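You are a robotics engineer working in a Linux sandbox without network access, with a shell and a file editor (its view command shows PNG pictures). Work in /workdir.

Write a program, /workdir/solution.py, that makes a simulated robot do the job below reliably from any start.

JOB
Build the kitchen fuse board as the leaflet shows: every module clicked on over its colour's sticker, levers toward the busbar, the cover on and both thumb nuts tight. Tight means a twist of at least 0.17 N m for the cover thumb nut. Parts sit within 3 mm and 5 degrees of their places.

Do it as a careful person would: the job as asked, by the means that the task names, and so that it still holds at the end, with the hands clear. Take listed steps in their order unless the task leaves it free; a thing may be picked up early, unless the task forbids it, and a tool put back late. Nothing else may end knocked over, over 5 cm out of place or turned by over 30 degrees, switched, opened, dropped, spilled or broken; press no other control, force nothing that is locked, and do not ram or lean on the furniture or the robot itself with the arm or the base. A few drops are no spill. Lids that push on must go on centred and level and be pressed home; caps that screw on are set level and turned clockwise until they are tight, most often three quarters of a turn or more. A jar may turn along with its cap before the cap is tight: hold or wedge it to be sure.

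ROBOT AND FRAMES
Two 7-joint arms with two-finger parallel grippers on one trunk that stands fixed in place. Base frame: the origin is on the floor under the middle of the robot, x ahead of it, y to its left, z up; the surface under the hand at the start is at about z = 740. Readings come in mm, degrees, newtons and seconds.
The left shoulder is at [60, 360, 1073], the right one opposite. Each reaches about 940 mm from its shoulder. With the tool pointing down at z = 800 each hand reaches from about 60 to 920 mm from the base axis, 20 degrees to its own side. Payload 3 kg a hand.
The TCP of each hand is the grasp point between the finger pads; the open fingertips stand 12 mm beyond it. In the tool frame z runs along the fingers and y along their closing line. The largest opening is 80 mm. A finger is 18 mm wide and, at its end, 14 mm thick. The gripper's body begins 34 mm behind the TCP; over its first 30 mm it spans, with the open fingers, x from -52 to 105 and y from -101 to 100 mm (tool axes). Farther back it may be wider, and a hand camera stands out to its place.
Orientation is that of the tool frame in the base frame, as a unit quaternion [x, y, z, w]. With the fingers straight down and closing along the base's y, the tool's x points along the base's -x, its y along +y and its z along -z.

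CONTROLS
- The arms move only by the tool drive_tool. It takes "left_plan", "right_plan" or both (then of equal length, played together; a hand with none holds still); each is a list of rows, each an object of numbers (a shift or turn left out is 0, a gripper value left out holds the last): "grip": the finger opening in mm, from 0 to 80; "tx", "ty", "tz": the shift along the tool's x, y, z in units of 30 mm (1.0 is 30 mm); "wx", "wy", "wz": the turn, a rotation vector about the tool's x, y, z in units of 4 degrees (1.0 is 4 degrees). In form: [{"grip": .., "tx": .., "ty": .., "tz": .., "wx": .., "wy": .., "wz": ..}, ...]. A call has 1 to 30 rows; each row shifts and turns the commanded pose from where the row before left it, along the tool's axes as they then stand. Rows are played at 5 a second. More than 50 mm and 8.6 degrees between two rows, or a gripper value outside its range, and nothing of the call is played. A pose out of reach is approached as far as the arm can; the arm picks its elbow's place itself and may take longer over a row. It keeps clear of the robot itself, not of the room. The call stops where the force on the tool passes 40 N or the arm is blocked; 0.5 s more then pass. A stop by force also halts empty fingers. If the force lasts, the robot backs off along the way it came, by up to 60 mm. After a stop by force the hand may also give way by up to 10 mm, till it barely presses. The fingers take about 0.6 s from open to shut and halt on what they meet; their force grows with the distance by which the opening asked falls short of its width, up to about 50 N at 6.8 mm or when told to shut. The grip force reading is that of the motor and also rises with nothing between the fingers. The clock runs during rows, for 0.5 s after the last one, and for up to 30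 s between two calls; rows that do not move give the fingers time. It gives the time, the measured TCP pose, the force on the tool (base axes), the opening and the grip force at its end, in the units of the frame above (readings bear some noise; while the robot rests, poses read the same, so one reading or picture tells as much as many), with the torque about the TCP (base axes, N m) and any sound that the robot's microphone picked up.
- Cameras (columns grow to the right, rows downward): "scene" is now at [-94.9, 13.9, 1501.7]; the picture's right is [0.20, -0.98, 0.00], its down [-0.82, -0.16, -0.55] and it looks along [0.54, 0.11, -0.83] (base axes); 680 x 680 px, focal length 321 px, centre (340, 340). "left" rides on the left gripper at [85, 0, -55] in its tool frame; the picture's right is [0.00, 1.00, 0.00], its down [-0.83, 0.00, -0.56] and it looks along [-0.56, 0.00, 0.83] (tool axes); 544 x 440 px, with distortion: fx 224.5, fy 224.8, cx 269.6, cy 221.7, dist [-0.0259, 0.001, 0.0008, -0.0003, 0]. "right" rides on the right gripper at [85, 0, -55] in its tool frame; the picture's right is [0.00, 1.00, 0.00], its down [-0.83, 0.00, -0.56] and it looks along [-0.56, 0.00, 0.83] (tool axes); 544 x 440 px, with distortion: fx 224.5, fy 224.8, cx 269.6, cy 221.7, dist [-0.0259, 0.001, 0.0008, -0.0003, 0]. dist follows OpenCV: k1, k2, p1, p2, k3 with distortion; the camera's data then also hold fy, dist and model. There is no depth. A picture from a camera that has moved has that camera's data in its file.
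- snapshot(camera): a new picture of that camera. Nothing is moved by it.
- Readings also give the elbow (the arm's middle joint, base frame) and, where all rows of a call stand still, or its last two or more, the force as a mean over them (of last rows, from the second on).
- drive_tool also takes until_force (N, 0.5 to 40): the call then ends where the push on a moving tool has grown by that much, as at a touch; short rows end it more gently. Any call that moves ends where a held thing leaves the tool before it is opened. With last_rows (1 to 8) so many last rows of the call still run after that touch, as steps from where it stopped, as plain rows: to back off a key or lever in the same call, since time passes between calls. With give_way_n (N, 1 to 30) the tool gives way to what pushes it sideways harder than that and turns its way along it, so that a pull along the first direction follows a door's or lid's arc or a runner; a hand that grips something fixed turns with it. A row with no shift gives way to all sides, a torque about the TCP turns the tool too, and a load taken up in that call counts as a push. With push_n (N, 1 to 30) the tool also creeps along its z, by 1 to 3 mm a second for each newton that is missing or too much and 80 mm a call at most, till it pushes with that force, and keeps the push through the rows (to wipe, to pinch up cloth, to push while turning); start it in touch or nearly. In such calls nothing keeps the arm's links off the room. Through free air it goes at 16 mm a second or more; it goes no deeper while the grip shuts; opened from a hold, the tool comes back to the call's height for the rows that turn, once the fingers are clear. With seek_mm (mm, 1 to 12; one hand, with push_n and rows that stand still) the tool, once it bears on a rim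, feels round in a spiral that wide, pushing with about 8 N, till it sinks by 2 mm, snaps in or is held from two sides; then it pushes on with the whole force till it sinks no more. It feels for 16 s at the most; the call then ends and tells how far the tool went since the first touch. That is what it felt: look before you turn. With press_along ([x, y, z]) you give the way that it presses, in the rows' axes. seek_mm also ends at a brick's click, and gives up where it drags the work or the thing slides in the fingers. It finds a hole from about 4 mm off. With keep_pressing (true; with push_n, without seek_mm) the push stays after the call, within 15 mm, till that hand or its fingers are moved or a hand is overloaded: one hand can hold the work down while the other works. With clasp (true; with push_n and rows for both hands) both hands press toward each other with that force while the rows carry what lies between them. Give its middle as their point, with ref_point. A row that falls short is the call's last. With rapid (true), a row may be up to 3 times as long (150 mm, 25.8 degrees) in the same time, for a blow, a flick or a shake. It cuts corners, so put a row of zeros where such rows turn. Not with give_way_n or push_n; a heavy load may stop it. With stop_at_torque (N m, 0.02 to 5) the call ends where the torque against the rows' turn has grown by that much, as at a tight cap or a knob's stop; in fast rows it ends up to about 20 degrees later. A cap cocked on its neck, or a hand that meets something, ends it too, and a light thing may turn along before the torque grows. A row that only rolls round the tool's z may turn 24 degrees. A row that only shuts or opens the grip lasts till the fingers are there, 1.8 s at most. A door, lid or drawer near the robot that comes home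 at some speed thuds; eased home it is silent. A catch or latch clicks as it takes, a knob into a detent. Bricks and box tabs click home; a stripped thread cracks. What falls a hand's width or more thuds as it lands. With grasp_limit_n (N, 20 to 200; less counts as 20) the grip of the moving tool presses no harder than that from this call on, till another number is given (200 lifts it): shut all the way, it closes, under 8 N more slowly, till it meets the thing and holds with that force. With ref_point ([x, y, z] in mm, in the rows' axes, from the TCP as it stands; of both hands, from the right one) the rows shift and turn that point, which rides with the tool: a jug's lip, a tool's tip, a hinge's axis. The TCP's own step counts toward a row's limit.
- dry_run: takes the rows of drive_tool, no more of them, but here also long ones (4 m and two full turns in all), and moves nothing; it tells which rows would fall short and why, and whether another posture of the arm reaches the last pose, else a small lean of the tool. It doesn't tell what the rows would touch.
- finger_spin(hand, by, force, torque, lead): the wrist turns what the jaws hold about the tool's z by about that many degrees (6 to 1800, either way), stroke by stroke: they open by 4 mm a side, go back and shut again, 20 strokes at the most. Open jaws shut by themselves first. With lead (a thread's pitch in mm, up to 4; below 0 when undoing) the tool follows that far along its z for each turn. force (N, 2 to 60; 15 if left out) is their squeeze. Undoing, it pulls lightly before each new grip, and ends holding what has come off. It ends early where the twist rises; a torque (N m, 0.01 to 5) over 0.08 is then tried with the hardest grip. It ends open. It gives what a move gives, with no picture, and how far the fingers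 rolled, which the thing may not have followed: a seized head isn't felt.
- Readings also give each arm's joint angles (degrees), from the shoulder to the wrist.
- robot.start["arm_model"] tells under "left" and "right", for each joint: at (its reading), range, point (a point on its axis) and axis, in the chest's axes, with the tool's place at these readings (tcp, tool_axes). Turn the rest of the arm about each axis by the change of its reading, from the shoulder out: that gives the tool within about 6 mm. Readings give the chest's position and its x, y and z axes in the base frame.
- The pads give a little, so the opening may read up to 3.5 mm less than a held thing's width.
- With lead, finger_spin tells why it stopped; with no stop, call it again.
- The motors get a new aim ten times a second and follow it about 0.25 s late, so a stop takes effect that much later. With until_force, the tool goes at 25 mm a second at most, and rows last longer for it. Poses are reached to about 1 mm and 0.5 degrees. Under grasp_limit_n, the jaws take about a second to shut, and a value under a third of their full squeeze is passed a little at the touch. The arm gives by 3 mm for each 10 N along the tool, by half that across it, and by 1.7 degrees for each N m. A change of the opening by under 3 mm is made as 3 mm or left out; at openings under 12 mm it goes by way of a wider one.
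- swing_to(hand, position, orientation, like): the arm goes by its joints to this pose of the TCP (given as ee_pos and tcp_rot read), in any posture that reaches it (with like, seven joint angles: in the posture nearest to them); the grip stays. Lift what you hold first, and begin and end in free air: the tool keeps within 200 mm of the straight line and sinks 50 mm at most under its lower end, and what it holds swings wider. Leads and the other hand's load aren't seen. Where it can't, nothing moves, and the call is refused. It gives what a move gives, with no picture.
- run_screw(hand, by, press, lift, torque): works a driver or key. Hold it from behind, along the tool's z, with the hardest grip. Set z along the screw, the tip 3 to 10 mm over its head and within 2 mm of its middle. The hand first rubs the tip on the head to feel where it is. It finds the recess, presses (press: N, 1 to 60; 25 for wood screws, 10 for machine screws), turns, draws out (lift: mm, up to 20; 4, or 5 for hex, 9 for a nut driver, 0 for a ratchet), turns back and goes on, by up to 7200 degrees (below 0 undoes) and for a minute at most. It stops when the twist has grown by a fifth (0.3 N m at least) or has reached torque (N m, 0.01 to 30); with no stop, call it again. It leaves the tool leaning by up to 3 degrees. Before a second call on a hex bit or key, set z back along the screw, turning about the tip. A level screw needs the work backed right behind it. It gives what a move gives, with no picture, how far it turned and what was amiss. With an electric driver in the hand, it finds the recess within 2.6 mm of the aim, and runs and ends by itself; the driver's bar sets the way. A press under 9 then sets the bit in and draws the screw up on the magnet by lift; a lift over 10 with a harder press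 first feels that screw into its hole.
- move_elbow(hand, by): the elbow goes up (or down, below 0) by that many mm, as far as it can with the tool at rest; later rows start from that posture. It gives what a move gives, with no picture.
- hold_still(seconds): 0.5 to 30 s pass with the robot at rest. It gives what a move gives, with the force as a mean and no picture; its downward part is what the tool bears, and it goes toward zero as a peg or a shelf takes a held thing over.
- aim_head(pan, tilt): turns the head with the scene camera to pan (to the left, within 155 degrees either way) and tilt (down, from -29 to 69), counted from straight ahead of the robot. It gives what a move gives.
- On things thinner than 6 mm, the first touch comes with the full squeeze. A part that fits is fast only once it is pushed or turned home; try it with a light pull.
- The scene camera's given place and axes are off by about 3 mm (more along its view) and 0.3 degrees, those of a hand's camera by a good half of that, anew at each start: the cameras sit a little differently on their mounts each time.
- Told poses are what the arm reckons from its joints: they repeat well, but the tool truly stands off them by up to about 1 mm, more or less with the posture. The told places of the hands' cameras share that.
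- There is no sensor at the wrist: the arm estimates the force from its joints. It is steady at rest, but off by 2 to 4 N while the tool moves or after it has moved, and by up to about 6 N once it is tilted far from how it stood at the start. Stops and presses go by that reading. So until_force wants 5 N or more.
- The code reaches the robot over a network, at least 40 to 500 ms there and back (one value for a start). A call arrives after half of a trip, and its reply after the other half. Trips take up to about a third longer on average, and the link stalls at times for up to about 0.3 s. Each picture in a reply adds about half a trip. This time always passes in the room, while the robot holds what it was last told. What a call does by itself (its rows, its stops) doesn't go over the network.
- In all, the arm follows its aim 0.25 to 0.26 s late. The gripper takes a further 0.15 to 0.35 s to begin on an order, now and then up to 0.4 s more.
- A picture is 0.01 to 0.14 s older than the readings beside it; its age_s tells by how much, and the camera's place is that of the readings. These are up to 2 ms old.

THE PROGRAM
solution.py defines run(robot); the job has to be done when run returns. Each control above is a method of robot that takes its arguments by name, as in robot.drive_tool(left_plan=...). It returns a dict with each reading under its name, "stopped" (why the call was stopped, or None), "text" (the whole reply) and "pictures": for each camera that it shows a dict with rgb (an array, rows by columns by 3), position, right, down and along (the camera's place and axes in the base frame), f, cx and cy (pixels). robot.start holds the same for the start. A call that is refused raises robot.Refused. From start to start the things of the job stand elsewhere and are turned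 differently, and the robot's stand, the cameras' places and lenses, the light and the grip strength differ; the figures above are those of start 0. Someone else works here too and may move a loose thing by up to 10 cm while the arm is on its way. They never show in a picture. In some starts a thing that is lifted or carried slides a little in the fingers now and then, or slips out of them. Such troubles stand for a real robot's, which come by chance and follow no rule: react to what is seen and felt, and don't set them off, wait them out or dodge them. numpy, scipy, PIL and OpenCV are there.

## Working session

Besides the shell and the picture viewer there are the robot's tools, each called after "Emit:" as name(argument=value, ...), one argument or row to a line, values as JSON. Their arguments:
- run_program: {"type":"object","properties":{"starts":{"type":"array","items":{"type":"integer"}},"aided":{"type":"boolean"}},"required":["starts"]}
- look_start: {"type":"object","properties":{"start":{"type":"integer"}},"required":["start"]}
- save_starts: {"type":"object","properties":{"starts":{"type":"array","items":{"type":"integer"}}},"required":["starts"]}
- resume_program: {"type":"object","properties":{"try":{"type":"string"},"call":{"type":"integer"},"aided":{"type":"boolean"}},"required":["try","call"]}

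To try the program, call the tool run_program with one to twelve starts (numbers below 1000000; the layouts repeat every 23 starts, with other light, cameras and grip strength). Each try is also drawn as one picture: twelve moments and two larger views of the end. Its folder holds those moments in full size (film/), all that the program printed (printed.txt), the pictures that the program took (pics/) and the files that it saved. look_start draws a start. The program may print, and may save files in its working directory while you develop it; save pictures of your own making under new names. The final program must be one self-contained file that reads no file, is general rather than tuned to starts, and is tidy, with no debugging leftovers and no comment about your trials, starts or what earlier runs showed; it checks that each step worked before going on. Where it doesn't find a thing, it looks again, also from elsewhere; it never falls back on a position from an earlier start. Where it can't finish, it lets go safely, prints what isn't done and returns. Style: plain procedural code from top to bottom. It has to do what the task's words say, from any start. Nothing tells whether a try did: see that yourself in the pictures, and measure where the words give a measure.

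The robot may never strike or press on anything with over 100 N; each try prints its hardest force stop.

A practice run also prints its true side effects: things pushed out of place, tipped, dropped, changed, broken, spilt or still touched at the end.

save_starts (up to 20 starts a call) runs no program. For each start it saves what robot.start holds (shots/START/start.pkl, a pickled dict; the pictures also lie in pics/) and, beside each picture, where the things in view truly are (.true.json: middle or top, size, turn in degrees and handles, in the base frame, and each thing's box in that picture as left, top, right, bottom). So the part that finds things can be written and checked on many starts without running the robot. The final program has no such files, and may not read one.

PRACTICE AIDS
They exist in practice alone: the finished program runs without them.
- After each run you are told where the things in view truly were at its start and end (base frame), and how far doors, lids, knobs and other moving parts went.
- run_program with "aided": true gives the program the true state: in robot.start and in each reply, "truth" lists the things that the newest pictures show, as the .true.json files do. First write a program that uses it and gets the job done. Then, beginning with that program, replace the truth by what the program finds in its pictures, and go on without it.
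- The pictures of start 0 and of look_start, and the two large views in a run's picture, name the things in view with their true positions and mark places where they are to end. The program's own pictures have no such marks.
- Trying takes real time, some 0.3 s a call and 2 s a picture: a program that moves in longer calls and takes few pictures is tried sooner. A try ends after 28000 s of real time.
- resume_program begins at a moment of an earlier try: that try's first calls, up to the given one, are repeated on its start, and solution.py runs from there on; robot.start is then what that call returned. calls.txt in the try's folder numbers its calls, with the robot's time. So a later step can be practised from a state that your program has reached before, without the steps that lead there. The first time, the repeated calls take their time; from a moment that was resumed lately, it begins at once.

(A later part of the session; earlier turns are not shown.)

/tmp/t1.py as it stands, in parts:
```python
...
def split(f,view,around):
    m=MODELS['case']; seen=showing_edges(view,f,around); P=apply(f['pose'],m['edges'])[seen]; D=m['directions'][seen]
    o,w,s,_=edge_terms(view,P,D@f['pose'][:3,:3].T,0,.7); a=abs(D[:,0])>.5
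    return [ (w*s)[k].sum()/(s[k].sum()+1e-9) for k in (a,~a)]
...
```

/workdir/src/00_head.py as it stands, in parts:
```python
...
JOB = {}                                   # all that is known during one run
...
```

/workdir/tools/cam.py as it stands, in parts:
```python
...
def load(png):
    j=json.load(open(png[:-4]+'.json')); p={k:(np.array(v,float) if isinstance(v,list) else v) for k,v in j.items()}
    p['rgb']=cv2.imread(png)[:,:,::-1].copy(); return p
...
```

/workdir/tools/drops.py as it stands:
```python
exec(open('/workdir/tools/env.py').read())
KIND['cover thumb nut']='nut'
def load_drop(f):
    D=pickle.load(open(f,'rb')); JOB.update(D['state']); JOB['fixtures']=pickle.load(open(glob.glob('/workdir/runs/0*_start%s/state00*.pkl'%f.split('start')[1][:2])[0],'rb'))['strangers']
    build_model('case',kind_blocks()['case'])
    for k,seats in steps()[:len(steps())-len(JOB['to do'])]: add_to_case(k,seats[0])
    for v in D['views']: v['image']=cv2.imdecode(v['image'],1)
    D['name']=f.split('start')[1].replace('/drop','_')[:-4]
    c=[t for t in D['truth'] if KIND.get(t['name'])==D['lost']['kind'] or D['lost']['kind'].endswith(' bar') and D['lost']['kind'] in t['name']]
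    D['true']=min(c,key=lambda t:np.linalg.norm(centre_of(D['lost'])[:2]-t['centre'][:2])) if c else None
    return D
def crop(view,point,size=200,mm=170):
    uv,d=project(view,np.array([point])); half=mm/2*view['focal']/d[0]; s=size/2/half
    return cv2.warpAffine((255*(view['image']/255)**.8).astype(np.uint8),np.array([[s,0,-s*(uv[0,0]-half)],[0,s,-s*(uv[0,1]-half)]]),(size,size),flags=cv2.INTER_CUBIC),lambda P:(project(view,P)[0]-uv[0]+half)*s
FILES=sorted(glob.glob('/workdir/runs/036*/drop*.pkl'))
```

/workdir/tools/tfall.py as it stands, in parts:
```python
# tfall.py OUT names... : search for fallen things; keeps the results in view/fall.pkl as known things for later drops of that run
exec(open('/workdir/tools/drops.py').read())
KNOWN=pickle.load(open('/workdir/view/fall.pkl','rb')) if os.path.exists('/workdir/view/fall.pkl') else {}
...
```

```bash
cd /workdir; cat src/35_search.py; cat exp/e20.py; cat tools/tf3.py tools/tf4.py tools/env.py
```

```text
# ---------------------------------------------------------------- finding things

def chroma(image):
    logs = np.log(image.astype(np.float32) + 12)
    return logs[..., ::2] - logs[..., 1:2]


def ground_grid(low, high, step):
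    return np.stack(np.meshgrid(np.arange(low[0], high[0], step), np.arange(low[1], high[1], step), [JOB['table']]), -1)[:, :, 0]


def balance(hand, views):
    """Learns how white and the table look in this hand's camera."""
    ground = ground_grid((220, -250), (900, 250), 6).reshape(-1, 3)
    pixels = np.concatenate([view['image'][tuple(project(view, ground[in_sight(view, ground, [])])[0].astype(int).T[::-1])]
                             for view in views if view['hand'] == hand])
    tints = chroma(pixels)
    level = np.where(pixels.max(1) < 248, pixels.min(1), 0)
    white = np.median(tints[level >= np.percentile(level, 93)], 0)
    table = np.median(tints[np.linalg.norm(tints - white, axis=1) > 0.12], 0)
    for _ in range(3):
        table = tints[np.linalg.norm(tints - table, axis=1) < 0.07].mean(0)
    JOB['tints'][hand] = white, table - white


def like(tints, hue, shares, width, leeway=0.0):
    """How near the tints are to some share of the hue. With leeway, warmer or cooler light matters less."""
    squeeze = np.float32(np.eye(2) - leeway * np.outer(WARMTH, WARMTH))
    tints, hue = tints @ squeeze, np.float32(hue) @ squeeze
    share = np.clip(tints @ hue / (hue @ hue), *shares)
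    return np.exp(-0.5 * ((tints - share[..., None] * hue) ** 2).sum(2) / width ** 2)


def memberships(view):
    """For each pixel, how much it looks like each of COLOURS (0 to 255)."""
    if 'colours' not in view:
        white, table = JOB['tints'][view['hand']]
        image = cv2.GaussianBlur(view['image'], (0, 0), 0.6)
        tint, level = chroma(image) - white, image.max(2).astype(np.float32)
        strength = np.linalg.norm(tint, axis=2)

        tabletop, plain = like(tint, table, (0.75, 1.6), 0.065, 0.6), like(tint, table, (-0.2, 0.1), 0.07, 0.5)
        level /= np.median(level[tabletop > 0.5]) if (tabletop > 0.5).mean() > 0.03 else 0.6 * np.median(level)
        layers = [tabletop * (1 - plain) * np.clip(level * 8 - 0.8, 0, 1), plain * np.clip(level * 2 - 0.7, 0, 1),
                  plain * np.clip(level * 4 - 0.8, 0, 1) * np.clip(2.6 - level, 0.4, 1),
                  like(tint, table, (-0.4, 0.2), 0.14) * np.clip(2.0 - level * 2, 0.15, 1)]
        layers += [like(tint, HUES[name], (0.4, 1.5), 0.04 + 0.16 * strength) * np.clip(strength * 8 - 0.8, 0, 1) * (1 - tabletop)
                   for name in COLOURS[4:]]
        view['colours'] = (255 * np.dstack(layers)).astype(np.uint8)
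    return view['colours']


def open_pixels(view):
    """For each pixel the cosine of its ray against straight down, and 0 where the hand is in the way."""
    rows, columns = np.indices(view['image'].shape[:2])
    rays = np.dstack([(columns - view['centre'][0]) / view['focal'], (rows - view['centre'][1]) / view['focal'], 0 * rows + 1])
    steep = np.clip(-rays @ view['camera'][2, :3] / np.linalg.norm(rays, axis=2), 0, 1).astype(np.float32)
    steep[BODY_ROW:] = 0
    for box in grown(finger_boxes(view['gap']), 1.5):
        outline = project(view, apply(view['tool'], corners(box)))[0]
        cv2.fillConvexPoly(steep, cv2.convexHull(outline.astype(np.int32)), 0)
    return steep


def plane_picture(view, image, low, size, step, height):
    """The image as it falls on a level grid at that height over the table."""
    to_camera = np.linalg.inv(view['camera'])[:3] @ np.array([[step, 0, low[0]], [0, step, low[1]], [0, 0, JOB['table'] + height], [0, 0, 1]])
    lens = np.array([[view['focal'], 0, view['centre'][0]], [0, view['focal'], view['centre'][1]], [0, 0, 1]])
    return cv2.warpPerspective(image, lens @ to_camera, size, flags=cv2.INTER_LINEAR | cv2.WARP_INVERSE_MAP)


def colour_volume(views, low, high):
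    """How well the views agree on each colour, at each place over a patch of the table."""
    size = tuple(int(n) for n in np.ceil((np.array(high) - low) / CELL))
    layered = []
    for view in views:
        weight = open_pixels(view) ** 4
        stack = (np.dstack([memberships(view), np.full(weight.shape, 255, np.uint8)]) * weight[..., None]).astype(np.uint8)
        layered.append([np.ascontiguousarray(stack[..., k:k + 4]) for k in (0, 4, 8)])
    volume = np.zeros((LAYERS, size[1], size[0], len(COLOURS)), np.uint8)
    for layer in range(LAYERS):
        total = np.zeros((size[1], size[0], 12), np.uint16)
        for view, images in zip(views, layered):
            total += np.dstack([plane_picture(view, image, low, size, CELL, layer * LAYER) for image in images])
        volume[layer] = total[..., :-1] * (255 / (total[..., -1:] + np.float32(8)))
    return {'values': volume, 'low': np.array(low, float)}


def resting(kind, turn):
    """The pose of a thing that is turned so and rests on the plane z = 0, with its middle over the origin."""
    pose = frame(turn=turn) @ frame(-MODELS[kind]['middle'])
    return raised(pose, -apply(pose, corners(MODELS[kind]['boxes']))[:, 2].min())


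def turns_near(thing):
    """The six ways of resting, the nearest to the thing's pose first."""
    return sorted(UPRIGHT + SIDES + ENDS + TOP, key=lambda turn: -frame(turn=turn)[2, :3] @ thing['pose'][2, :3])


def turn_of(thing):
    return turns_near(thing)[0]


def over_table(pose, boxes):
    return apply(pose, corners(boxes))[:, 2].min() - JOB['table']


def rests_flat(thing):
    """Whether the thing stands on the table alone, on one of its six sides."""
    squarely = abs(thing['pose'][2, :3]).max() > np.cos(np.radians(5))
    in_case = 'fallen' in thing and JOB['case'] and (abs(apply(np.linalg.inv(JOB['case']['pose']), [centre_of(thing)])[0, :2]) < CASE).all()
    return squarely and not in_case and abs(over_table(thing['pose'], MODELS[thing['kind']]['boxes'])) < 4


def level(thing):
    """The thing's pose without the small errors of height and tilt that pictures leave."""
    rest = resting(thing['kind'], turn_of(thing))
    turn = thing['pose'] @ np.linalg.inv(rest)
    return flat(*centre_of(thing)[:2], JOB['table'], np.degrees(np.arctan2(turn[1, 0], turn[0, 0]))) @ rest


def from_above(model, pose, half):
    """Heights and colours of a thing at that pose, on a millimetre grid about the origin."""
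    steps = np.arange(-half, half) + 0.5
    heights, paints = np.zeros((2, 2 * half, 2 * half), np.uint8)
    for row, y in enumerate(steps):
        starts = apply(np.linalg.inv(pose), np.c_[steps, 0 * steps + y, 0 * steps + 200])
        enter, leave = passage(starts, -pose[2, :3], model['boxes'])
        tops = np.where(enter < leave, 200 - enter + 0.001 * np.arange(enter.shape[1]), 0)
        heights[row], paints[row] = tops.max(1).round(), model['colours'][tops.argmax(1)] * tops.any(1)
    return heights, paints


def template(kind, turn):
    """Points on a resting thing's top with their colours, and points just beside it that must not have those colours."""
    model = MODELS[kind]
    if turn not in model.setdefault('templates', {}):
        pose, half = resting(kind, turn), int(model['radius']) + 10
        heights, paints = from_above(model, pose, half)
        points, colours, weights, anchor = [], [], [], None
        for paint in sorted(set(paints.ravel()) - {0}, key=lambda c: (c > 3, (paints == c).sum() if c > 3 else -int(c))):
            mask = (paints == paint).astype(np.uint8)
            depth = cv2.distanceTransform(mask, cv2.DIST_L2, 3)
            tops = cv2.dilate(heights * mask, np.ones((11, 11), np.uint8))
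            beside = (tops > 0) & (cv2.dilate(mask, np.ones((5, 5), np.uint8)) == 0) & (heights <= tops + 1)
            for area, levels, sign in ((depth >= min(1.9, depth.max()), heights, 1.0), (beside, tops, -0.7)):
                rows, columns = np.nonzero(area)
                count = int(np.clip(mask.sum() ** 0.5, 6, 40))
                chosen = np.random.default_rng(0).permutation(len(rows))[:count]
                points += [(columns[k] + 0.5 - half, rows[k] + 0.5 - half, levels[rows[k], columns[k]]) for k in chosen]
                colours += [paint] * len(chosen)
                weights += [sign * count ** -0.4] * len(chosen)
            if anchor is None or paint > 3 and depth.max() > 1.8:
                row, column = np.unravel_index(depth.argmax(), depth.shape)
                anchor = np.array([column + 0.5 - half, row + 0.5 - half, 0]), int(round(heights[row, column] / LAYER)), paint
        rows, columns = np.nonzero(abs(cv2.distanceTransform((paints == 0).astype(np.uint8), cv2.DIST_L2, 3) - 7) < 1)
        chosen = np.random.default_rng(0).permutation(len(rows))[:16]
        points += [(columns[k] + 0.5 - half, rows[k] + 0.5 - half, min(8, heights.max())) for k in chosen]
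        colours += [0] * len(chosen)
        weights = np.float32(weights + [0.4 * np.clip(weights, 0, None).sum() / len(chosen)] * len(chosen))
        model['templates'][turn] = (np.array(points) - anchor[0], np.array(colours), weights / weights.clip(0).sum() / 255,
                                    frame(-anchor[0]) @ pose, anchor[1:])
    return model['templates'][turn]


def proposals(volume, kind, turn, allowed, count):
    """The best places for a thing resting that way."""
    points, colours, weights, pose, (layer, paint) = template(kind, turn)
    values = volume['values']
    likeness = (values[min(layer, LAYERS - 1), :, :, paint] * allowed).ravel()
    cells = np.argsort(-likeness.astype(int), kind='stable')[:6000 if paint <= 3 else 1500]
    cells = cells[likeness[cells] > 25].astype(np.int32)
    rows, columns = np.divmod(cells, values.shape[2])
    period = 360 if turn not in UPRIGHT else 1 if kind == 'nut' else 180 if kind in TWO_WAY else 360
    yaws = np.arange(0, period, min(10, 220 / MODELS[kind]['radius']))
    scores = np.zeros((len(yaws), len(cells)), np.float32)
    for k, yaw in enumerate(yaws):
        x, y, z = np.round(apply(flat(0, 0, 0, yaw), points) / [CELL, CELL, LAYER]).astype(np.int32).T
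        offsets = (((np.minimum(z, LAYERS - 1) * values.shape[1] + y) * values.shape[2] + x) * len(COLOURS) + colours).astype(np.int32)
        scores[k] = values.take(cells[:, None] * len(COLOURS) + offsets, mode='clip') @ weights
    found, visits = [], np.zeros(len(cells))
    while len(found) < count and scores.size and scores.max() > 0.1:
        k, cell = np.unravel_index(scores.argmax(), scores.shape)
        x, y = volume['low'] + CELL * np.array([columns[cell], rows[cell]])
        found.append({'kind': kind, 'pose': flat(x, y, JOB['table'], yaws[k]) @ pose, 'match': float(scores[k, cell])})
        near = np.hypot(rows - rows[cell], columns - columns[cell]) < 6
        visits += near
        scores[np.ix_(abs(wrap(yaws - yaws[k])) < 35, near)] = 0
        scores[:, visits >= (2 if kind == 'grommet' else 4)] = 0
    return found


def colour_match(thing, views, others):
    """How well the faces that the views show have the model's colours (0 to 1)."""
    model = MODELS[thing['kind']]
    points, normals = apply(thing['pose'], model['faces'][::3]), model['normals'][::3] @ thing['pose'][:3, :3].T
    sums, areas = np.zeros((2, len(COLOURS)))
    for view in views:
        rays = view['camera'][:3, 3] - points
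        facing = (normals * rays).sum(1) / np.linalg.norm(rays, axis=1)
        seen = np.flatnonzero(facing > 0.2)
        seen = seen[in_sight(view, points[seen], [thing, *others])]
        columns, rows = np.round(project(view, points[seen])[0]).astype(int).T
        paints = model['paints'][::3][seen]
        shaded = np.where(paints == 1, 2, paints)
        likeness = np.maximum(memberships(view)[rows, columns, paints], memberships(view)[rows, columns, shaded]) / 255
        np.add.at(sums, paints, likeness * facing[seen])
        np.add.at(areas, paints, facing[seen])
    return (sums / (areas + 1e-9)) @ areas ** 0.4 / ((areas ** 0.4).sum() + 1e-9)


def centre_of(thing):
    return apply(thing['pose'], [MODELS[thing['kind']]['middle']])[0]


def nearby(point, things, distance):
    return [thing for thing in things if np.linalg.norm(centre_of(thing) - point) < distance + MODELS[thing['kind']]['radius']]


def overlaps(thing, others):
    """Whether the thing takes up room that another one has. Only one that leans may reach over a rim, and the cover is hollow."""
    for other in nearby(centre_of(thing), others, MODELS[thing['kind']]['radius']):
        for one, two in ((thing, other), (other, thing)):
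            model, boxes = MODELS[one['kind']], MODELS[two['kind']]['boxes']
            points = apply(np.linalg.inv(two['pose']) @ one['pose'], (model['faces'] - 2.5 * model['normals'])[::5])
            if rests_flat(one) and rests_flat(two):
                boxes = bounds(boxes)
            elif {one['kind'], two['kind']} == {'case', 'cover'}:
                continue
            if (holder(points, grown(boxes, -1.0)) >= 0).mean() > 0.08:
                return True
    return False


def best_views(views, thing, count):
    points = apply(thing['pose'], MODELS[thing['kind']]['edges'][::12])
    merit = [in_sight(view, points, []).mean() / np.linalg.norm(view['camera'][:3, 3] - centre_of(thing)) ** 2 for view in views]
    return [views[k] for k in np.argsort(merit)[::-1][:count]]


def ways_to_rest(kind):
    """The usual ways, and those that a fall may leave it in."""
    if kind in ('case', 'cover', 'nut'):
        return UPRIGHT, []
    count = 1 if kind in TWO_WAY else 2
    fallen, on_end = (ENDS, []) if kind == 'busbar' else (SIDES[:count], ENDS[:count])
    return UPRIGHT + fallen, on_end + [tuple(share * angle for angle in turn) for turn in fallen for share in LEANS]


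def rated(thing, views, others, credit):
    """The thing, fitted to the views that show it best, with a merit for how well it fits."""
    chosen, around = best_views(views, thing, 5), nearby(centre_of(thing), others, 120)
    if not rests_flat(thing):
        thing = fit(thing, chosen, np.array([3, 3, 2, 4, 4, 5]), around, blurs=(4, 3, 3, 2, 2, 1.5, 1, 0.7, 0.7)[3 * ('fallen' in thing):])
    if rests_flat(thing):
        thing = fit(dict(thing, pose=level(thing)), chosen, np.array([3, 3, 0.3, 0.05, 0.05, 5]), around)
    elif 'fallen' not in thing:
        credit *= 0.85 if abs(over_table(thing['pose'], MODELS[thing['kind']]['boxes'])) < 4 else 0.4
    thing['colour'] = colour_match(thing, chosen, around)
    return dict(thing, merit=credit * thing['match'] ** 0.5 * thing['colour'] * thing['sharpness'])


def candidates(volume, views, kind, others, free, count):
    """Places where a thing of that kind may be, fitted and rated. Falls are reckoned with only on looking again."""
    usual, after_fall = ways_to_rest(kind)
    tried = []
    for turn in usual:
        tried += [thing for thing in proposals(volume, kind, turn, free, 8 * count - 2) if not overlaps(thing, others)][:6 * count - 3]
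    if JOB['things']:
        rims = cv2.dilate(free, np.ones((21, 21), np.uint8))
< truncated lines 272-274 >
...max((thing['match'] for thing in tried), default=0)
    return [rated(thing, views, others, 0.85 if kind == 'busbar' and turn_of(thing) not in UPRIGHT else 1)
            for thing in tried if thing['match'] > least]


def search(volume, views, kinds, trusted):
    """One thing for each of the kinds, as far as they are seen. Those trusted are also tried where they were."""
    found = []
    for group in SEARCH_ORDER:
        wanted, free = [kind for kind in kinds if kind in group], JOB['over table'].copy()
        if 'case' not in group:
            free &= 1 - cv2.morphologyEx((volume['values'][0, :, :, 0] < 50).astype(np.uint8), cv2.MORPH_OPEN, np.ones((50, 50), np.uint8))
        free[:, max(0, int((FARTHEST - volume['low'][0]) / CELL)):] = 0
        for other in found:
            cv2.fillConvexPoly(free, footprint(other, volume['low'], CELL), 0)
        fitted = [thing for kind in dict.fromkeys(wanted) for thing in candidates(volume, views, kind, found, free, wanted.count(kind))]
        fitted += [rated(thing, views, found, 1.15) for thing in trusted if thing['kind'] in wanted]
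        JOB.setdefault('debug', []).extend(fitted)  #dev
        for thing in sorted(fitted, key=lambda thing: -thing['merit']):
            if thing['kind'] in wanted and thing['merit'] > LEAST_MERIT and not overlaps(thing, found):
                wanted.remove(thing['kind'])
                found.append(thing)
    return found


def table_outline(volume):
    """The cells of the volume's grid that lie over the table."""
    top = cv2.morphologyEx((volume['values'][0, :, :, 0] > 128).astype(np.uint8), cv2.MORPH_OPEN, np.ones((7, 7), np.uint8))
    labels = cv2.connectedComponents(cv2.dilate(top, np.ones((21, 21), np.uint8)))[1] * top
    sizes = np.bincount(labels.ravel())[1:]
    large = np.isin(labels, np.flatnonzero(sizes > 0.1 * sizes.max()) + 1).astype(np.uint8)
    return cv2.fillConvexPoly(np.zeros_like(top), cv2.convexHull(cv2.findNonZero(large)), 1)
STAGES = {(522.0, 87.0): 0, (564.0, -25.0): 3, (569.0, -14.0): 5, (565.0, 20.0): 8, (524.0, 126.0): 11, (575.0, 23.0): 13, (578.0, 76.0): 17, (576.0, 35.0): 18, (584.0, 33.0): 6, (579.0, -48.0): 9, (591.0, 124.0): 13, (570.0, 35.0): 18}

TRUTH = {}
def look(hand):
    reply = JOB['robot'].snapshot(camera=hand); picture = reply['pictures'][hand]
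    t = reply.get('truth') or []
    for a in (t['things'] if isinstance(t, dict) else t): TRUTH[a['name'], tuple(a['centre'])] = a
    log_look(picture, hand)
    return make_view(picture, hand, JOB['reply'][hand + '_ee_pos'], opening(hand))
def ring_pictures(centre):
    points = obstacles(JOB['things']); centre = np.append(centre[:2], JOB['table'] + 60)
    tools = np.array([hand_pose(centre, yaw, pitch) @ frame((0, 0, -130)) for yaw in range(0, 360, 30) for pitch in (0, 25, -25, 45)])
    roomy = np.array([hand_clearance(raised(tool, -10), 80, points) >= 12 for tool in tools])
    usable = {hand: tools[roomy & (reach(hand, tools, points) > 8)] for hand in SIDE}
    hand = max(SIDE, key=lambda hand: len(usable[hand]))
    eyes = (usable[hand] @ JOB['mounts'][hand])[:, :3, 3] - centre
    wishes = ((-80, 0, 180), (-100, 100, 130), (0, 80, 180), (100, 100, 130), (80, 0, 180), (100, -100, 130), (0, -80, 180), (-100, -100, 130))
    chosen = dict.fromkeys(np.linalg.norm(eyes - w, axis=1).argmin() for w in wishes)
    use(hand); set_grip(hand, 80)
    return [look(hand) for index in chosen if travel(hand, usable[hand][index])]
def drop(thing, option, rng):
    hand = option['hand']
    JOB['case as seen'] = JOB['case']['pose']
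    above, joints = rise(hand, tool_for(raised(option['seat'], HOVER)), 0)
    if not load_gone():
        count = int(max(np.linalg.norm(above[:3, 3] - tool_now(hand)[:3, 3]) / 25, abs(joints - joints_now(hand)).max() / 5)) + 3
        poses = forward(hand, np.linspace(joints_now(hand), joints, count))[0]
        local = apply(np.linalg.inv(JOB['case']['pose']), (poses @ np.linalg.inv(JOB['load']['grasp']))[:, :3, 3])
        extra = 110 if thing['kind'] == 'cover' else 30
        k = max(0, rng.choice(np.flatnonzero((abs(local[:, 0]) < 125 + extra) & (abs(local[:, 1]) < 80 + extra))) - 2)
        rows = rows_through(poses)[:k + 5]; k = min(k, len(rows) - 1); rows[k]['grip'] = min(80.0, option['width'] + 14.0)
        note('DROP', thing['kind'], k, count, local[min(k + 2, count - 1)])
        for first in range(0, len(rows), 30): call('drive_tool', **{hand + '_plan': rows[first:first + 30]})
    lost = held(); JOB['load'] = None; set_grip(hand, 80); move(hand, raised(tool_now(hand), 40))
    JOB['things'] = others_than(thing); TRUTH.clear()
    views = ring_pictures(centre_of(lost))
    keep = [dict({k: v[k] for k in ('focal', 'centre', 'hand', 'gap', 'tool', 'camera')}, image=cv2.imencode('.png', v['image'])[1]) for v in views]
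    state = {k: v for k, v in JOB.items() if k not in ('robot', 'reply')}
    pickle.dump({'views': keep, 'state': state, 'lost': lost, 'truth': list(TRUTH.values())}, open('drop%04d.pkl' % JOB['calls'], 'wb'))
def run(robot):
    begin(robot); survey()
    stage = STAGES[min(STAGES, key=lambda c: np.linalg.norm(centre_of(JOB['case'])[:2] - c))]
    rng = np.random.default_rng(stage)
    while len(JOB['to do']) > 20 - stage:
        if not install(*JOB['to do'][0]): break
        JOB['to do'].pop(0); checkpoint()
    for kind, seats in JOB['to do'][:1 if stage == 17 else 5]:
        JOB['failed'] = []
        for _ in range(5):
            choice = next_move(kind, seats); log_choice(kind, choice)
            if not choice: break
            if 'seat' in choice[1] and take(*choice): drop(*choice, rng); break
            if 'seat' in choice[1] or carry_out(*choice) == 'failed': survey(choice[0])
# tf3.py PART "dict(...)" [names]: benchmark
exec(open('/workdir/tools/tfall.py').read())
GT={}
for p in 'ab': GT.update(pickle.load(open('view/gt_%s.pkl'%p,'rb')))
for n in ('34_0983','35_1304'): GT.pop(n)
def setup(f):
    D=load_drop(f); g=GT.get(D['name'])
    if g: JOB['case']['pose']=g['case']; JOB['things']=JOB['things']+g['prev']; D['thing']=g['thing']
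    return D if g else None
def miss(a,b):
    m=MODELS[a['kind']]; A=apply(a['pose'],m['edges'][::5]); out=[]
    for s in ([0,180] if a['kind'] in TWO_WAY else range(0,360,30) if a['kind']=='nut' else [0]):
        out.append(np.linalg.norm(A-apply(b['pose']@flat(0,0,0,s),m['edges'][::5]),axis=1).mean())
    return min(out)
if __name__=='__main__' and sys.argv[0].endswith('tf3.py'):
  ok=n=0; t0=time.time(); bad=[]; note=lambda *a:0; M=[]
  for i,f in enumerate([f for f in FILES if not sys.argv[3:] or any(a in f.replace('/drop','_') for a in sys.argv[3:])]):
    if sys.argv[1]!='x' and i%2!=int(sys.argv[1]): continue
    D=setup(f)
    if not D: continue
    JOB['surveys']=int(sys.argv[2])
    R=[rated(r,D['views'],JOB['things'],1.15) for r in fallen(D['lost']['kind'],centre_of(D['lost']),D['views'],JOB['things'])]; n+=1
    R=[r for r in R if not overlaps(r,JOB['things'])]
    if not R: bad.append(D['name']+' none'); continue
    r=max(R,key=lambda r:r['merit']); e=miss(r,D['thing']); ok+=e<4; M+=[r['merit']]*int(e<4)
    if e>=4: bad.append('%s %s %.2f/%.2f merit %.2f d%.0f e%.0f'%(D['name'],r['kind'][:5],r['match']/2,D['thing']['score'],r['merit'],np.linalg.norm(centre_of(r)-centre_of(D['thing'])),e))
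  print(ok,'of',n,'%.0fs each;'%((time.time()-t0)/n),'; '.join(bad),np.sort(M)[:5])
# tf4.py PART [names]: plans for the fallen things
exec(open('/workdir/tools/tf3.py').read())
for i,f in enumerate([f for f in FILES if not sys.argv[2:] or any(a in f.replace('/drop','_') for a in sys.argv[2:])]):
    if sys.argv[1]!='x' and i%2!=int(sys.argv[1]): continue
    D=setup(f)
    if not D: continue
    th=dict(D['thing'],number=99,fallen=True); kind=th['kind']; JOB['failed']=[]
    JOB['things']=[t for t in JOB['things'] if t['kind']!=kind and (t['number']<100 or os.environ.get('PILE'))]+[th]; t0=time.time()
    c=next_move(kind,dict(steps())[kind]); loc=apply(np.linalg.inv(JOB['case']['pose']),[centre_of(th)])[0]
    o=c and c[1]
    print(D['name'],kind[:7],loc.round().astype(int),th['pose'][2,:3].round(1),'%.0fs'%(time.time()-t0),'NO PLAN' if not c else ('CLEAR ' if c[0]['kind']!=kind else '')+'%s s%d p%d>%s'%(o['hand'][0],o['site'],yaw_pitch(tool_at(c[0]['pose'],o))[1],'SEAT' if 'seat' in o else turn_of(dict(th,pose=o['goal']))),flush=True)
import glob,pickle,json,time,sys
import os; os.environ['OFFLINE']='1'
exec(''.join(open(f).read() for f in sorted(glob.glob('/workdir/src/*.py'))+['/workdir/exp/dev.py']))
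np.set_printoptions(precision=2, suppress=True, linewidth=200)
for _k,_b in kind_blocks().items(): build_model(_k,_b)
M0=frame(CAMERA_AT,(0,CAMERA_LEAN,0))@frame(turn=(0,0,90)); JOB['mounts']={h:M0 for h in SIDE}
def tile(ims,cols):
    H=max(i.shape[0] for i in ims);W=max(i.shape[1] for i in ims)
    M=np.zeros(((len(ims)+cols-1)//cols*H,cols*W,3),np.uint8)
    for k,i in enumerate(ims): M[k//cols*H:k//cols*H+i.shape[0],k%cols*W:k%cols*W+i.shape[1]]=i
    return M
def save(f,im): cv2.imwrite(f,np.ascontiguousarray(im[:,:,::-1]))
def draw(view,things,others=(),size=None,scale=2,gamma=.7,pad=10):
    U=[]
    for t in things:
        P=apply(t['pose'],MODELS[t['kind']]['edges']); U.append(project(view,P[in_sight(view,P,[*things,*others])])[0])
    uv=np.concatenate(U) if U else np.zeros((0,2))
    if size and len(uv): lo=uv.min(0)-pad; hi=uv.max(0)+pad; s=size/(hi-lo).max()
    else: lo=np.zeros(2); hi=np.array([544,390.]); s=size/544 if size else scale
    im=cv2.warpAffine((255*(view['image']/255)**gamma).astype(np.uint8),np.array([[s,0,-s*lo[0]],[0,s,-s*lo[1]]]),tuple(((hi-lo)*s).astype(int)),flags=cv2.INTER_CUBIC)
    for k,u in enumerate(U):
        for q in (u-lo)*s: cv2.circle(im,(int(q[0]*16),int(q[1]*16)),10,((255,0,0),(0,255,255),(255,0,255))[k%3],-1,cv2.LINE_AA,4)
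    return im
def survey_views(folder):
    P=pickle.load(open(folder+'/survey.pkl','rb'))
    JOB['mounts']={h:M0 for h in SIDE}
    mk=lambda p:make_view(p,p['hand'],p['tcp'],p['gap'])
    C={h:np.array([calibrate(mk(p)) for p in P if p['hand']==h]) for h in SIDE}
    JOB['mounts']={h:frame(np.median(C[h],0))@M0 for h in SIDE}
    return [mk(p) for p in P],C
def truth(s):
    T={}
    for c in ['scene','left','right']:
        for t in json.load(open(f'/workdir/shots/{s%23}/pics/000_{c}.true.json'))['things']: T[(t['name'],tuple(t['centre']))]=t
    return list(T.values())
KIND={'fuse board case':'case','fuse board cover':'cover','cable entry grommet':'grommet','yellow busbar':'busbar','red isolator':'red module','yellow safety trip':'yellow module','black hob breaker':'dark module','purple oven breaker':'purple module','blue worktop breaker':'blue module','orange washer breaker':'orange module','pink fridge breaker':'pink module','green lighting breaker':'green module','blanking module':'white module','rail end stop':'end stop'}
def true_things(s,V):
    out=[]
    for t in truth(s):
        k=KIND.get(t['name'])
        if not k: continue
        m=MODELS[k]['middle']; c=[]
        for tilt in ((90,-90) if t['tilt']>45 else (0,)):
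          for dy in ((0,90,180,270) if tilt else (0,)):
            th=dict(kind=k,pose=flat(*t['centre'][:2],740.3+(m[2] if not tilt else t['size'][0]/2),t['yaw']+dy)@frame(turn=(0,tilt,0))@frame(-m))
            c.append(fit(th,V,np.array([3,3,.5,.1,.1,3.])))
        out.append(max(c,key=lambda r:r['sharpness']))
    return out
JOB["table"]=740.0; JOB["tints"]={}; JOB["failed"]=[]; JOB["leeway"]=0; JOB["things"]=[]
PAL=np.array([[60,110,50],[255,255,255],[128,128,128],[0,130,130],[255,0,0],[255,220,0],[255,128,0],[255,130,200],[140,0,200],[0,90,255],[0,255,0]])
def paint(m): return (PAL[m.argmax(-1)]*(m.max(-1,keepdims=True)/255)).astype(np.uint8)
WANT=[('case',1),('cover',1),('busbar',1),('earth bar',1),('neutral bar',1)]+[(c+' module',1) for c in ('red','yellow','purple','blue','orange','pink','green','dark','white')]+[('end stop',2),('nut',2),('grommet',3)]
def against(s,t):
    c=[(np.linalg.norm(centre_of(t)[:2]-u['centre'][:2]),u) for u in truth(s) if KIND.get(u['name'])==t['kind']]
    if not c: return 'n/a'
    d,u=min(c,key=lambda a:a[0]); yaw=np.degrees(np.arctan2(t['pose'][1,0],t['pose'][0,0]))
    return 'err %.1f'%d+(' yaw %.1f'%wrap(yaw-u['yaw']) if u['tilt']<45 else ' lying' if abs(t['pose'][2,2])<.5 else ' NOT LYING')
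_d=pickle.load(open('/workdir/shots/0/start.pkl','rb')); JOB['arms']=_d['arm_model']; JOB['chest']=frame(_d['chest position']); JOB['hand']='left'
def scene_of(f):
    s=int(f.split('start')[1]); c=f'/workdir/view/scene{s}.pkl'
    import os
    if not os.path.exists(c):
        V,C=survey_views(f)
        for h in SIDE: balance(h,V)
        vol=colour_volume(V,*AREA); out=table_outline(vol)
        JOB['over table']=out; JOB['things']=[]; found=search(vol,V,[k for k,n in WANT for _ in range(n)],[])
        for i,t in enumerate(found): t['number']=i
        pickle.dump({'things':found,'over table':out,'strangers':strangers(V,found,out)},open(c,'wb'))
    JOB.update(pickle.load(open(c,'rb'))); JOB['case']=[t for t in JOB['things'] if t['kind']=='case'][0]
def map_picture(extra=()):
    im=np.zeros((*JOB['over table'].shape,3),np.uint8); im[JOB['over table']>0]=(0,60,0)
    for P,col in ((JOB['strangers'],(1,.3,.3)),(np.concatenate([top_points(t) for t in JOB['things']]),(1,1,3))):
        P=P[np.argsort(P[:,2])]; c=np.round((P[:,:2]-AREA[0])/CELL).astype(int); ok=((c>=0)&(c<np.array(im.shape[1::-1])-1)).all(1)
        for dx in (0,1):
            for dy in (0,1): im[c[ok,1]+dy*(col[2]<1),c[ok,0]+dx*(col[2]<1)]=np.clip((50+(P[ok,2:]-740)*.7)*col,0,255)
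    for x,y in extra: cv2.circle(im,(int((x-AREA[0][0])/CELL),int((y-AREA[0][1])/CELL)),3,(255,255,0),-1)
    return im[::-1].copy()
def records(folder):
    """logged fits of a run, each with its picture"""
    import re
    R=[]
    with open(folder+'/fits.pkl','rb') as f:
        while True:
            try: R.append(pickle.load(f))
            except EOFError: break
    if os.path.exists(folder+'/i%04d.png'%R[0]['call']):
        for r in R: r['view']['image']=np.ascontiguousarray(cv2.imread(folder+'/i%04d.png'%r['call'])[:,:,::-1])
        return R
    pics=[]
    for p in sorted(glob.glob(folder+'/pics/*.json')):
        j=json.load(open(p))
        if 'scene' not in p: pics.append((p,j))
    for r in R:
        p,j=min(pics,key=lambda a:np.linalg.norm(np.array(a[1]['position'])-r['view']['camera'][:3,3])+100*np.linalg.norm(np.array(a[1]['along'])-r['view']['camera'][:3,2]))
        j=dict(j,rgb=cv2.imread(p[:-5]+'.png')[:,:,::-1]); r['view']['image']=make_view(j,'left',[0,0,0],0)['image']; r['pic']=p
    return R
def closeups(folder,kind):
    D=pickle.load(open(folder+'/close.pkl','rb')); out=[]
    for s in D['shots']:
        if s['thing']['kind']==kind:
            s['view']['image']=cv2.imdecode(s['view']['image'],1); s['others']=[t for t in D['things'] if t['number']!=s['thing']['number']]; s['run']=folder; out.append(s)
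    return out
```

```bash
cd /workdir; export OMP_NUM_THREADS=1; python - <<'E'
s=open('tools/drops.py').read()
s=s.replace("JOB['fixtures']=pickle.load(open(glob.glob('/workdir/runs/0*_start%s/state00*.pkl'%f.split('start')[1][:2])[0],'rb'))['strangers']",
"g=glob.glob('/workdir/runs/036_start%s/state00*.pkl'%f.split('start')[1][:2]); JOB['fixtures']=pickle.load(open(g[0],'rb'))['strangers'] if g else D['state']['strangers']")
open('tools/drops.py','w').write(s)
E
(timeout 550 python tools/tf3.py 0 1 > view/o0.txt 2>&1 &) ; timeout 550 python tools/tf3.py 1 1 > view/o1.txt 2>&1; sleep 15; tail -3 view/o0.txt view/o1.txt
```

```text
tail: option used in invalid context -- 3
```

```bash
cd /workdir; cat view/o0.txt view/o1.txt | cut -c1-600; export OMP_NUM_THREADS=1; (timeout 550 python tools/tf4.py 0 > view/o0.txt 2>&1 &) ; timeout 550 python tools/tf4.py 1 > view/o1.txt 2>&1; sleep 20; cat view/o0.txt view/o1.txt | sort | cut -c1-200
```

```text
22 of 24 11s each; 24_0072 gromm 0.40/0.40 merit 0.45 d5 e5; 28_0661 orang 0.20/0.15 merit 0.30 d0 e50 [0.2  0.26 0.28 0.31 0.32]
19 of 23 11s each; 29_0976 end s 0.17/0.13 merit 0.13 d63 e63; 33_0713 purpl 0.15/0.26 merit 0.18 d3 e6; 35_1152 end s 0.17/0.20 merit 0.11 d35 e41; 35_1258 none [0.23 0.27 0.34 0.35 0.38]
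24_0072 grommet [-20  40  12] [-0. -0.  1.] 9s l s0 p-7>(0, 0, 0)
24_0117 grommet [ 8 43 14] [-0.9  0.  -0.3] 6s l s1 p19>(0, 90, 0)
24_0183 grommet [  9 -25  15] [-1.  -0.3 -0. ] 4s l s2 p-9>(0, 90, 0)
24_0481 neutral [-49  17  27] [-0.9 -0.3 -0. ] 7s l s2 p-26>(0, 90, 0)
25_0278 busbar [ 50 -60  17] [ 0. -0.  1.] 32s NO PLAN
25_0463 neutral [ 165 -219    7] [-1.  0.  0.] 1s l s0 p-34>(0, 0, 0)
25_0525 earth b [-102  -96   26] [0. 1. 0.] 12s l s1 p0>(90, 0, 0)
25_0615 red mod [ -63 -171   17] [ 1. -0.  0.] 3s l s0 p-29>(0, 0, 0)
25_0839 yellow  [ -22 -103   51] [-0.   0.5  0.9] 5s l s1 p29>(0, 0, 0)
26_0480 neutral [51 23 18] [-1.   0.1  0.2] 5s l s0 p-2>(0, 90, 0)
26_0569 earth b [  57 -221    7] [-1.  0. -0.] 3s l s0 p-35>(0, 0, 0)
26_0738 red mod [-106  -35   42] [0.9 0.1 0.5] 3s l s0 p0>(0, 0, 0)
26_0828 yellow  [ -94 -246   37] [-0. -0.  1.] 0s l s0 p0>SEAT
27_0542 dark mo [-74  -2 110] [ 0.  -0.1  1. ] 4s r s0 p0>(0, 0, 0)
27_0589 purple  [-109    4   65] [-0.2 -0.   1. ] 6s r s0 p14>(0, 0, 0)
27_0633 blue mo [ 84 117  66] [ 0. -0.  1.] 1s l s0 p7>(0, 0, 0)
27_0674 orange  [34  7 46] [-0.  -0.1  1. ] 2s l s1 p7>(0, 0, 0)
27_0717 pink mo [-37 186  37] [-1.  0.  0.] 4s l s0 p0>(0, 90, 0)
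28_0661 orange  [-207  195   40] [ 0. -1. -0.] 1s l s1 p-30>(0, 0, 0)
28_0704 pink mo [-142   51   40] [-0. -1.  0.] 1s l s1 p49>(0, 0, 0)
28_0746 green m [214 184   9] [-1.  0.  0.] 1s l s0 p0>(0, 90, 0)
28_0808 white m [87 26 29] [1.  0.1 0.2] 6s l s0 p-3>(0, -90, 0)
28_0850 end sto [-157  -61    5] [ 1. -0.  0.] 4s l s0 p0>(0, -90, 0)
29_0859 green m [-34 113  38] [-1. -0. -0.] 3s l s0 p0>(0, 90, 0)
29_0931 white m [151  45  27] [ 0.9 -0.4 -0. ] 5s l s2 p26>(0, -90, 0)
29_0976 end sto [-114    0   24] [ 0.3 -0.   1. ] 9s l s0 p-17>(0, 0, 0)
29_1019 end sto [121 176  33] [1. 0. 0.] 4s l s0 p49>(0, 0, 0)
29_1090 cover [  39 -186   41] [-0.2 -0.   1. ] 2s l s0 p-12>(0, 0, 0)
30_1078 cover [71 49 54] [-0.  -0.5  0.9] 2s r s2 p-30>(0, 0, 0)
31_1168 nut [-99  41  68] [0. 0. 1.] 7s l s0 p0>(0, 0, 0)
31_1211 nut [141 -24  11] [ 0. -0.  1.] 16s l s0 p26>(0, 0, 0)
32_0634 neutral [52 30 14] [-0.9 -0.  -0.4] 4s l s0 p22>(0, 90, 0)
32_0726 earth b [57 56 17] [-1.  -0.1 -0.3] 14s l s0 p0>(0, 90, 0)
32_0769 red mod [-3 55 55] [0.  0.5 0.9] 2s l s1 p26>(0, 0, 0)
33_0713 purple  [-112  -46   40] [ 0.   0.7 -0.7] 2s l s1 p44>(90, 0, 0)
33_0802 orange  [-30 -48  57] [0.7 0.7 0. ] 3s l s2 p2>(90, 0, 0)
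33_0890 green m [-145   22   37] [0. 0. 1.] 1s r s0 p0>SEAT
34_0901 white m [109  42  34] [ 0.9  0.4 -0.1] 3s r s2 p2>(0, -90, 0)
35_1152 end sto [-118  -34   32] [-0.2 -1.  -0.2] 18s NO PLAN
35_1258 cover [-112 -141   53] [-0.  -0.5  0.9] 1s l s2 p-15>(0, 0, 0)
```

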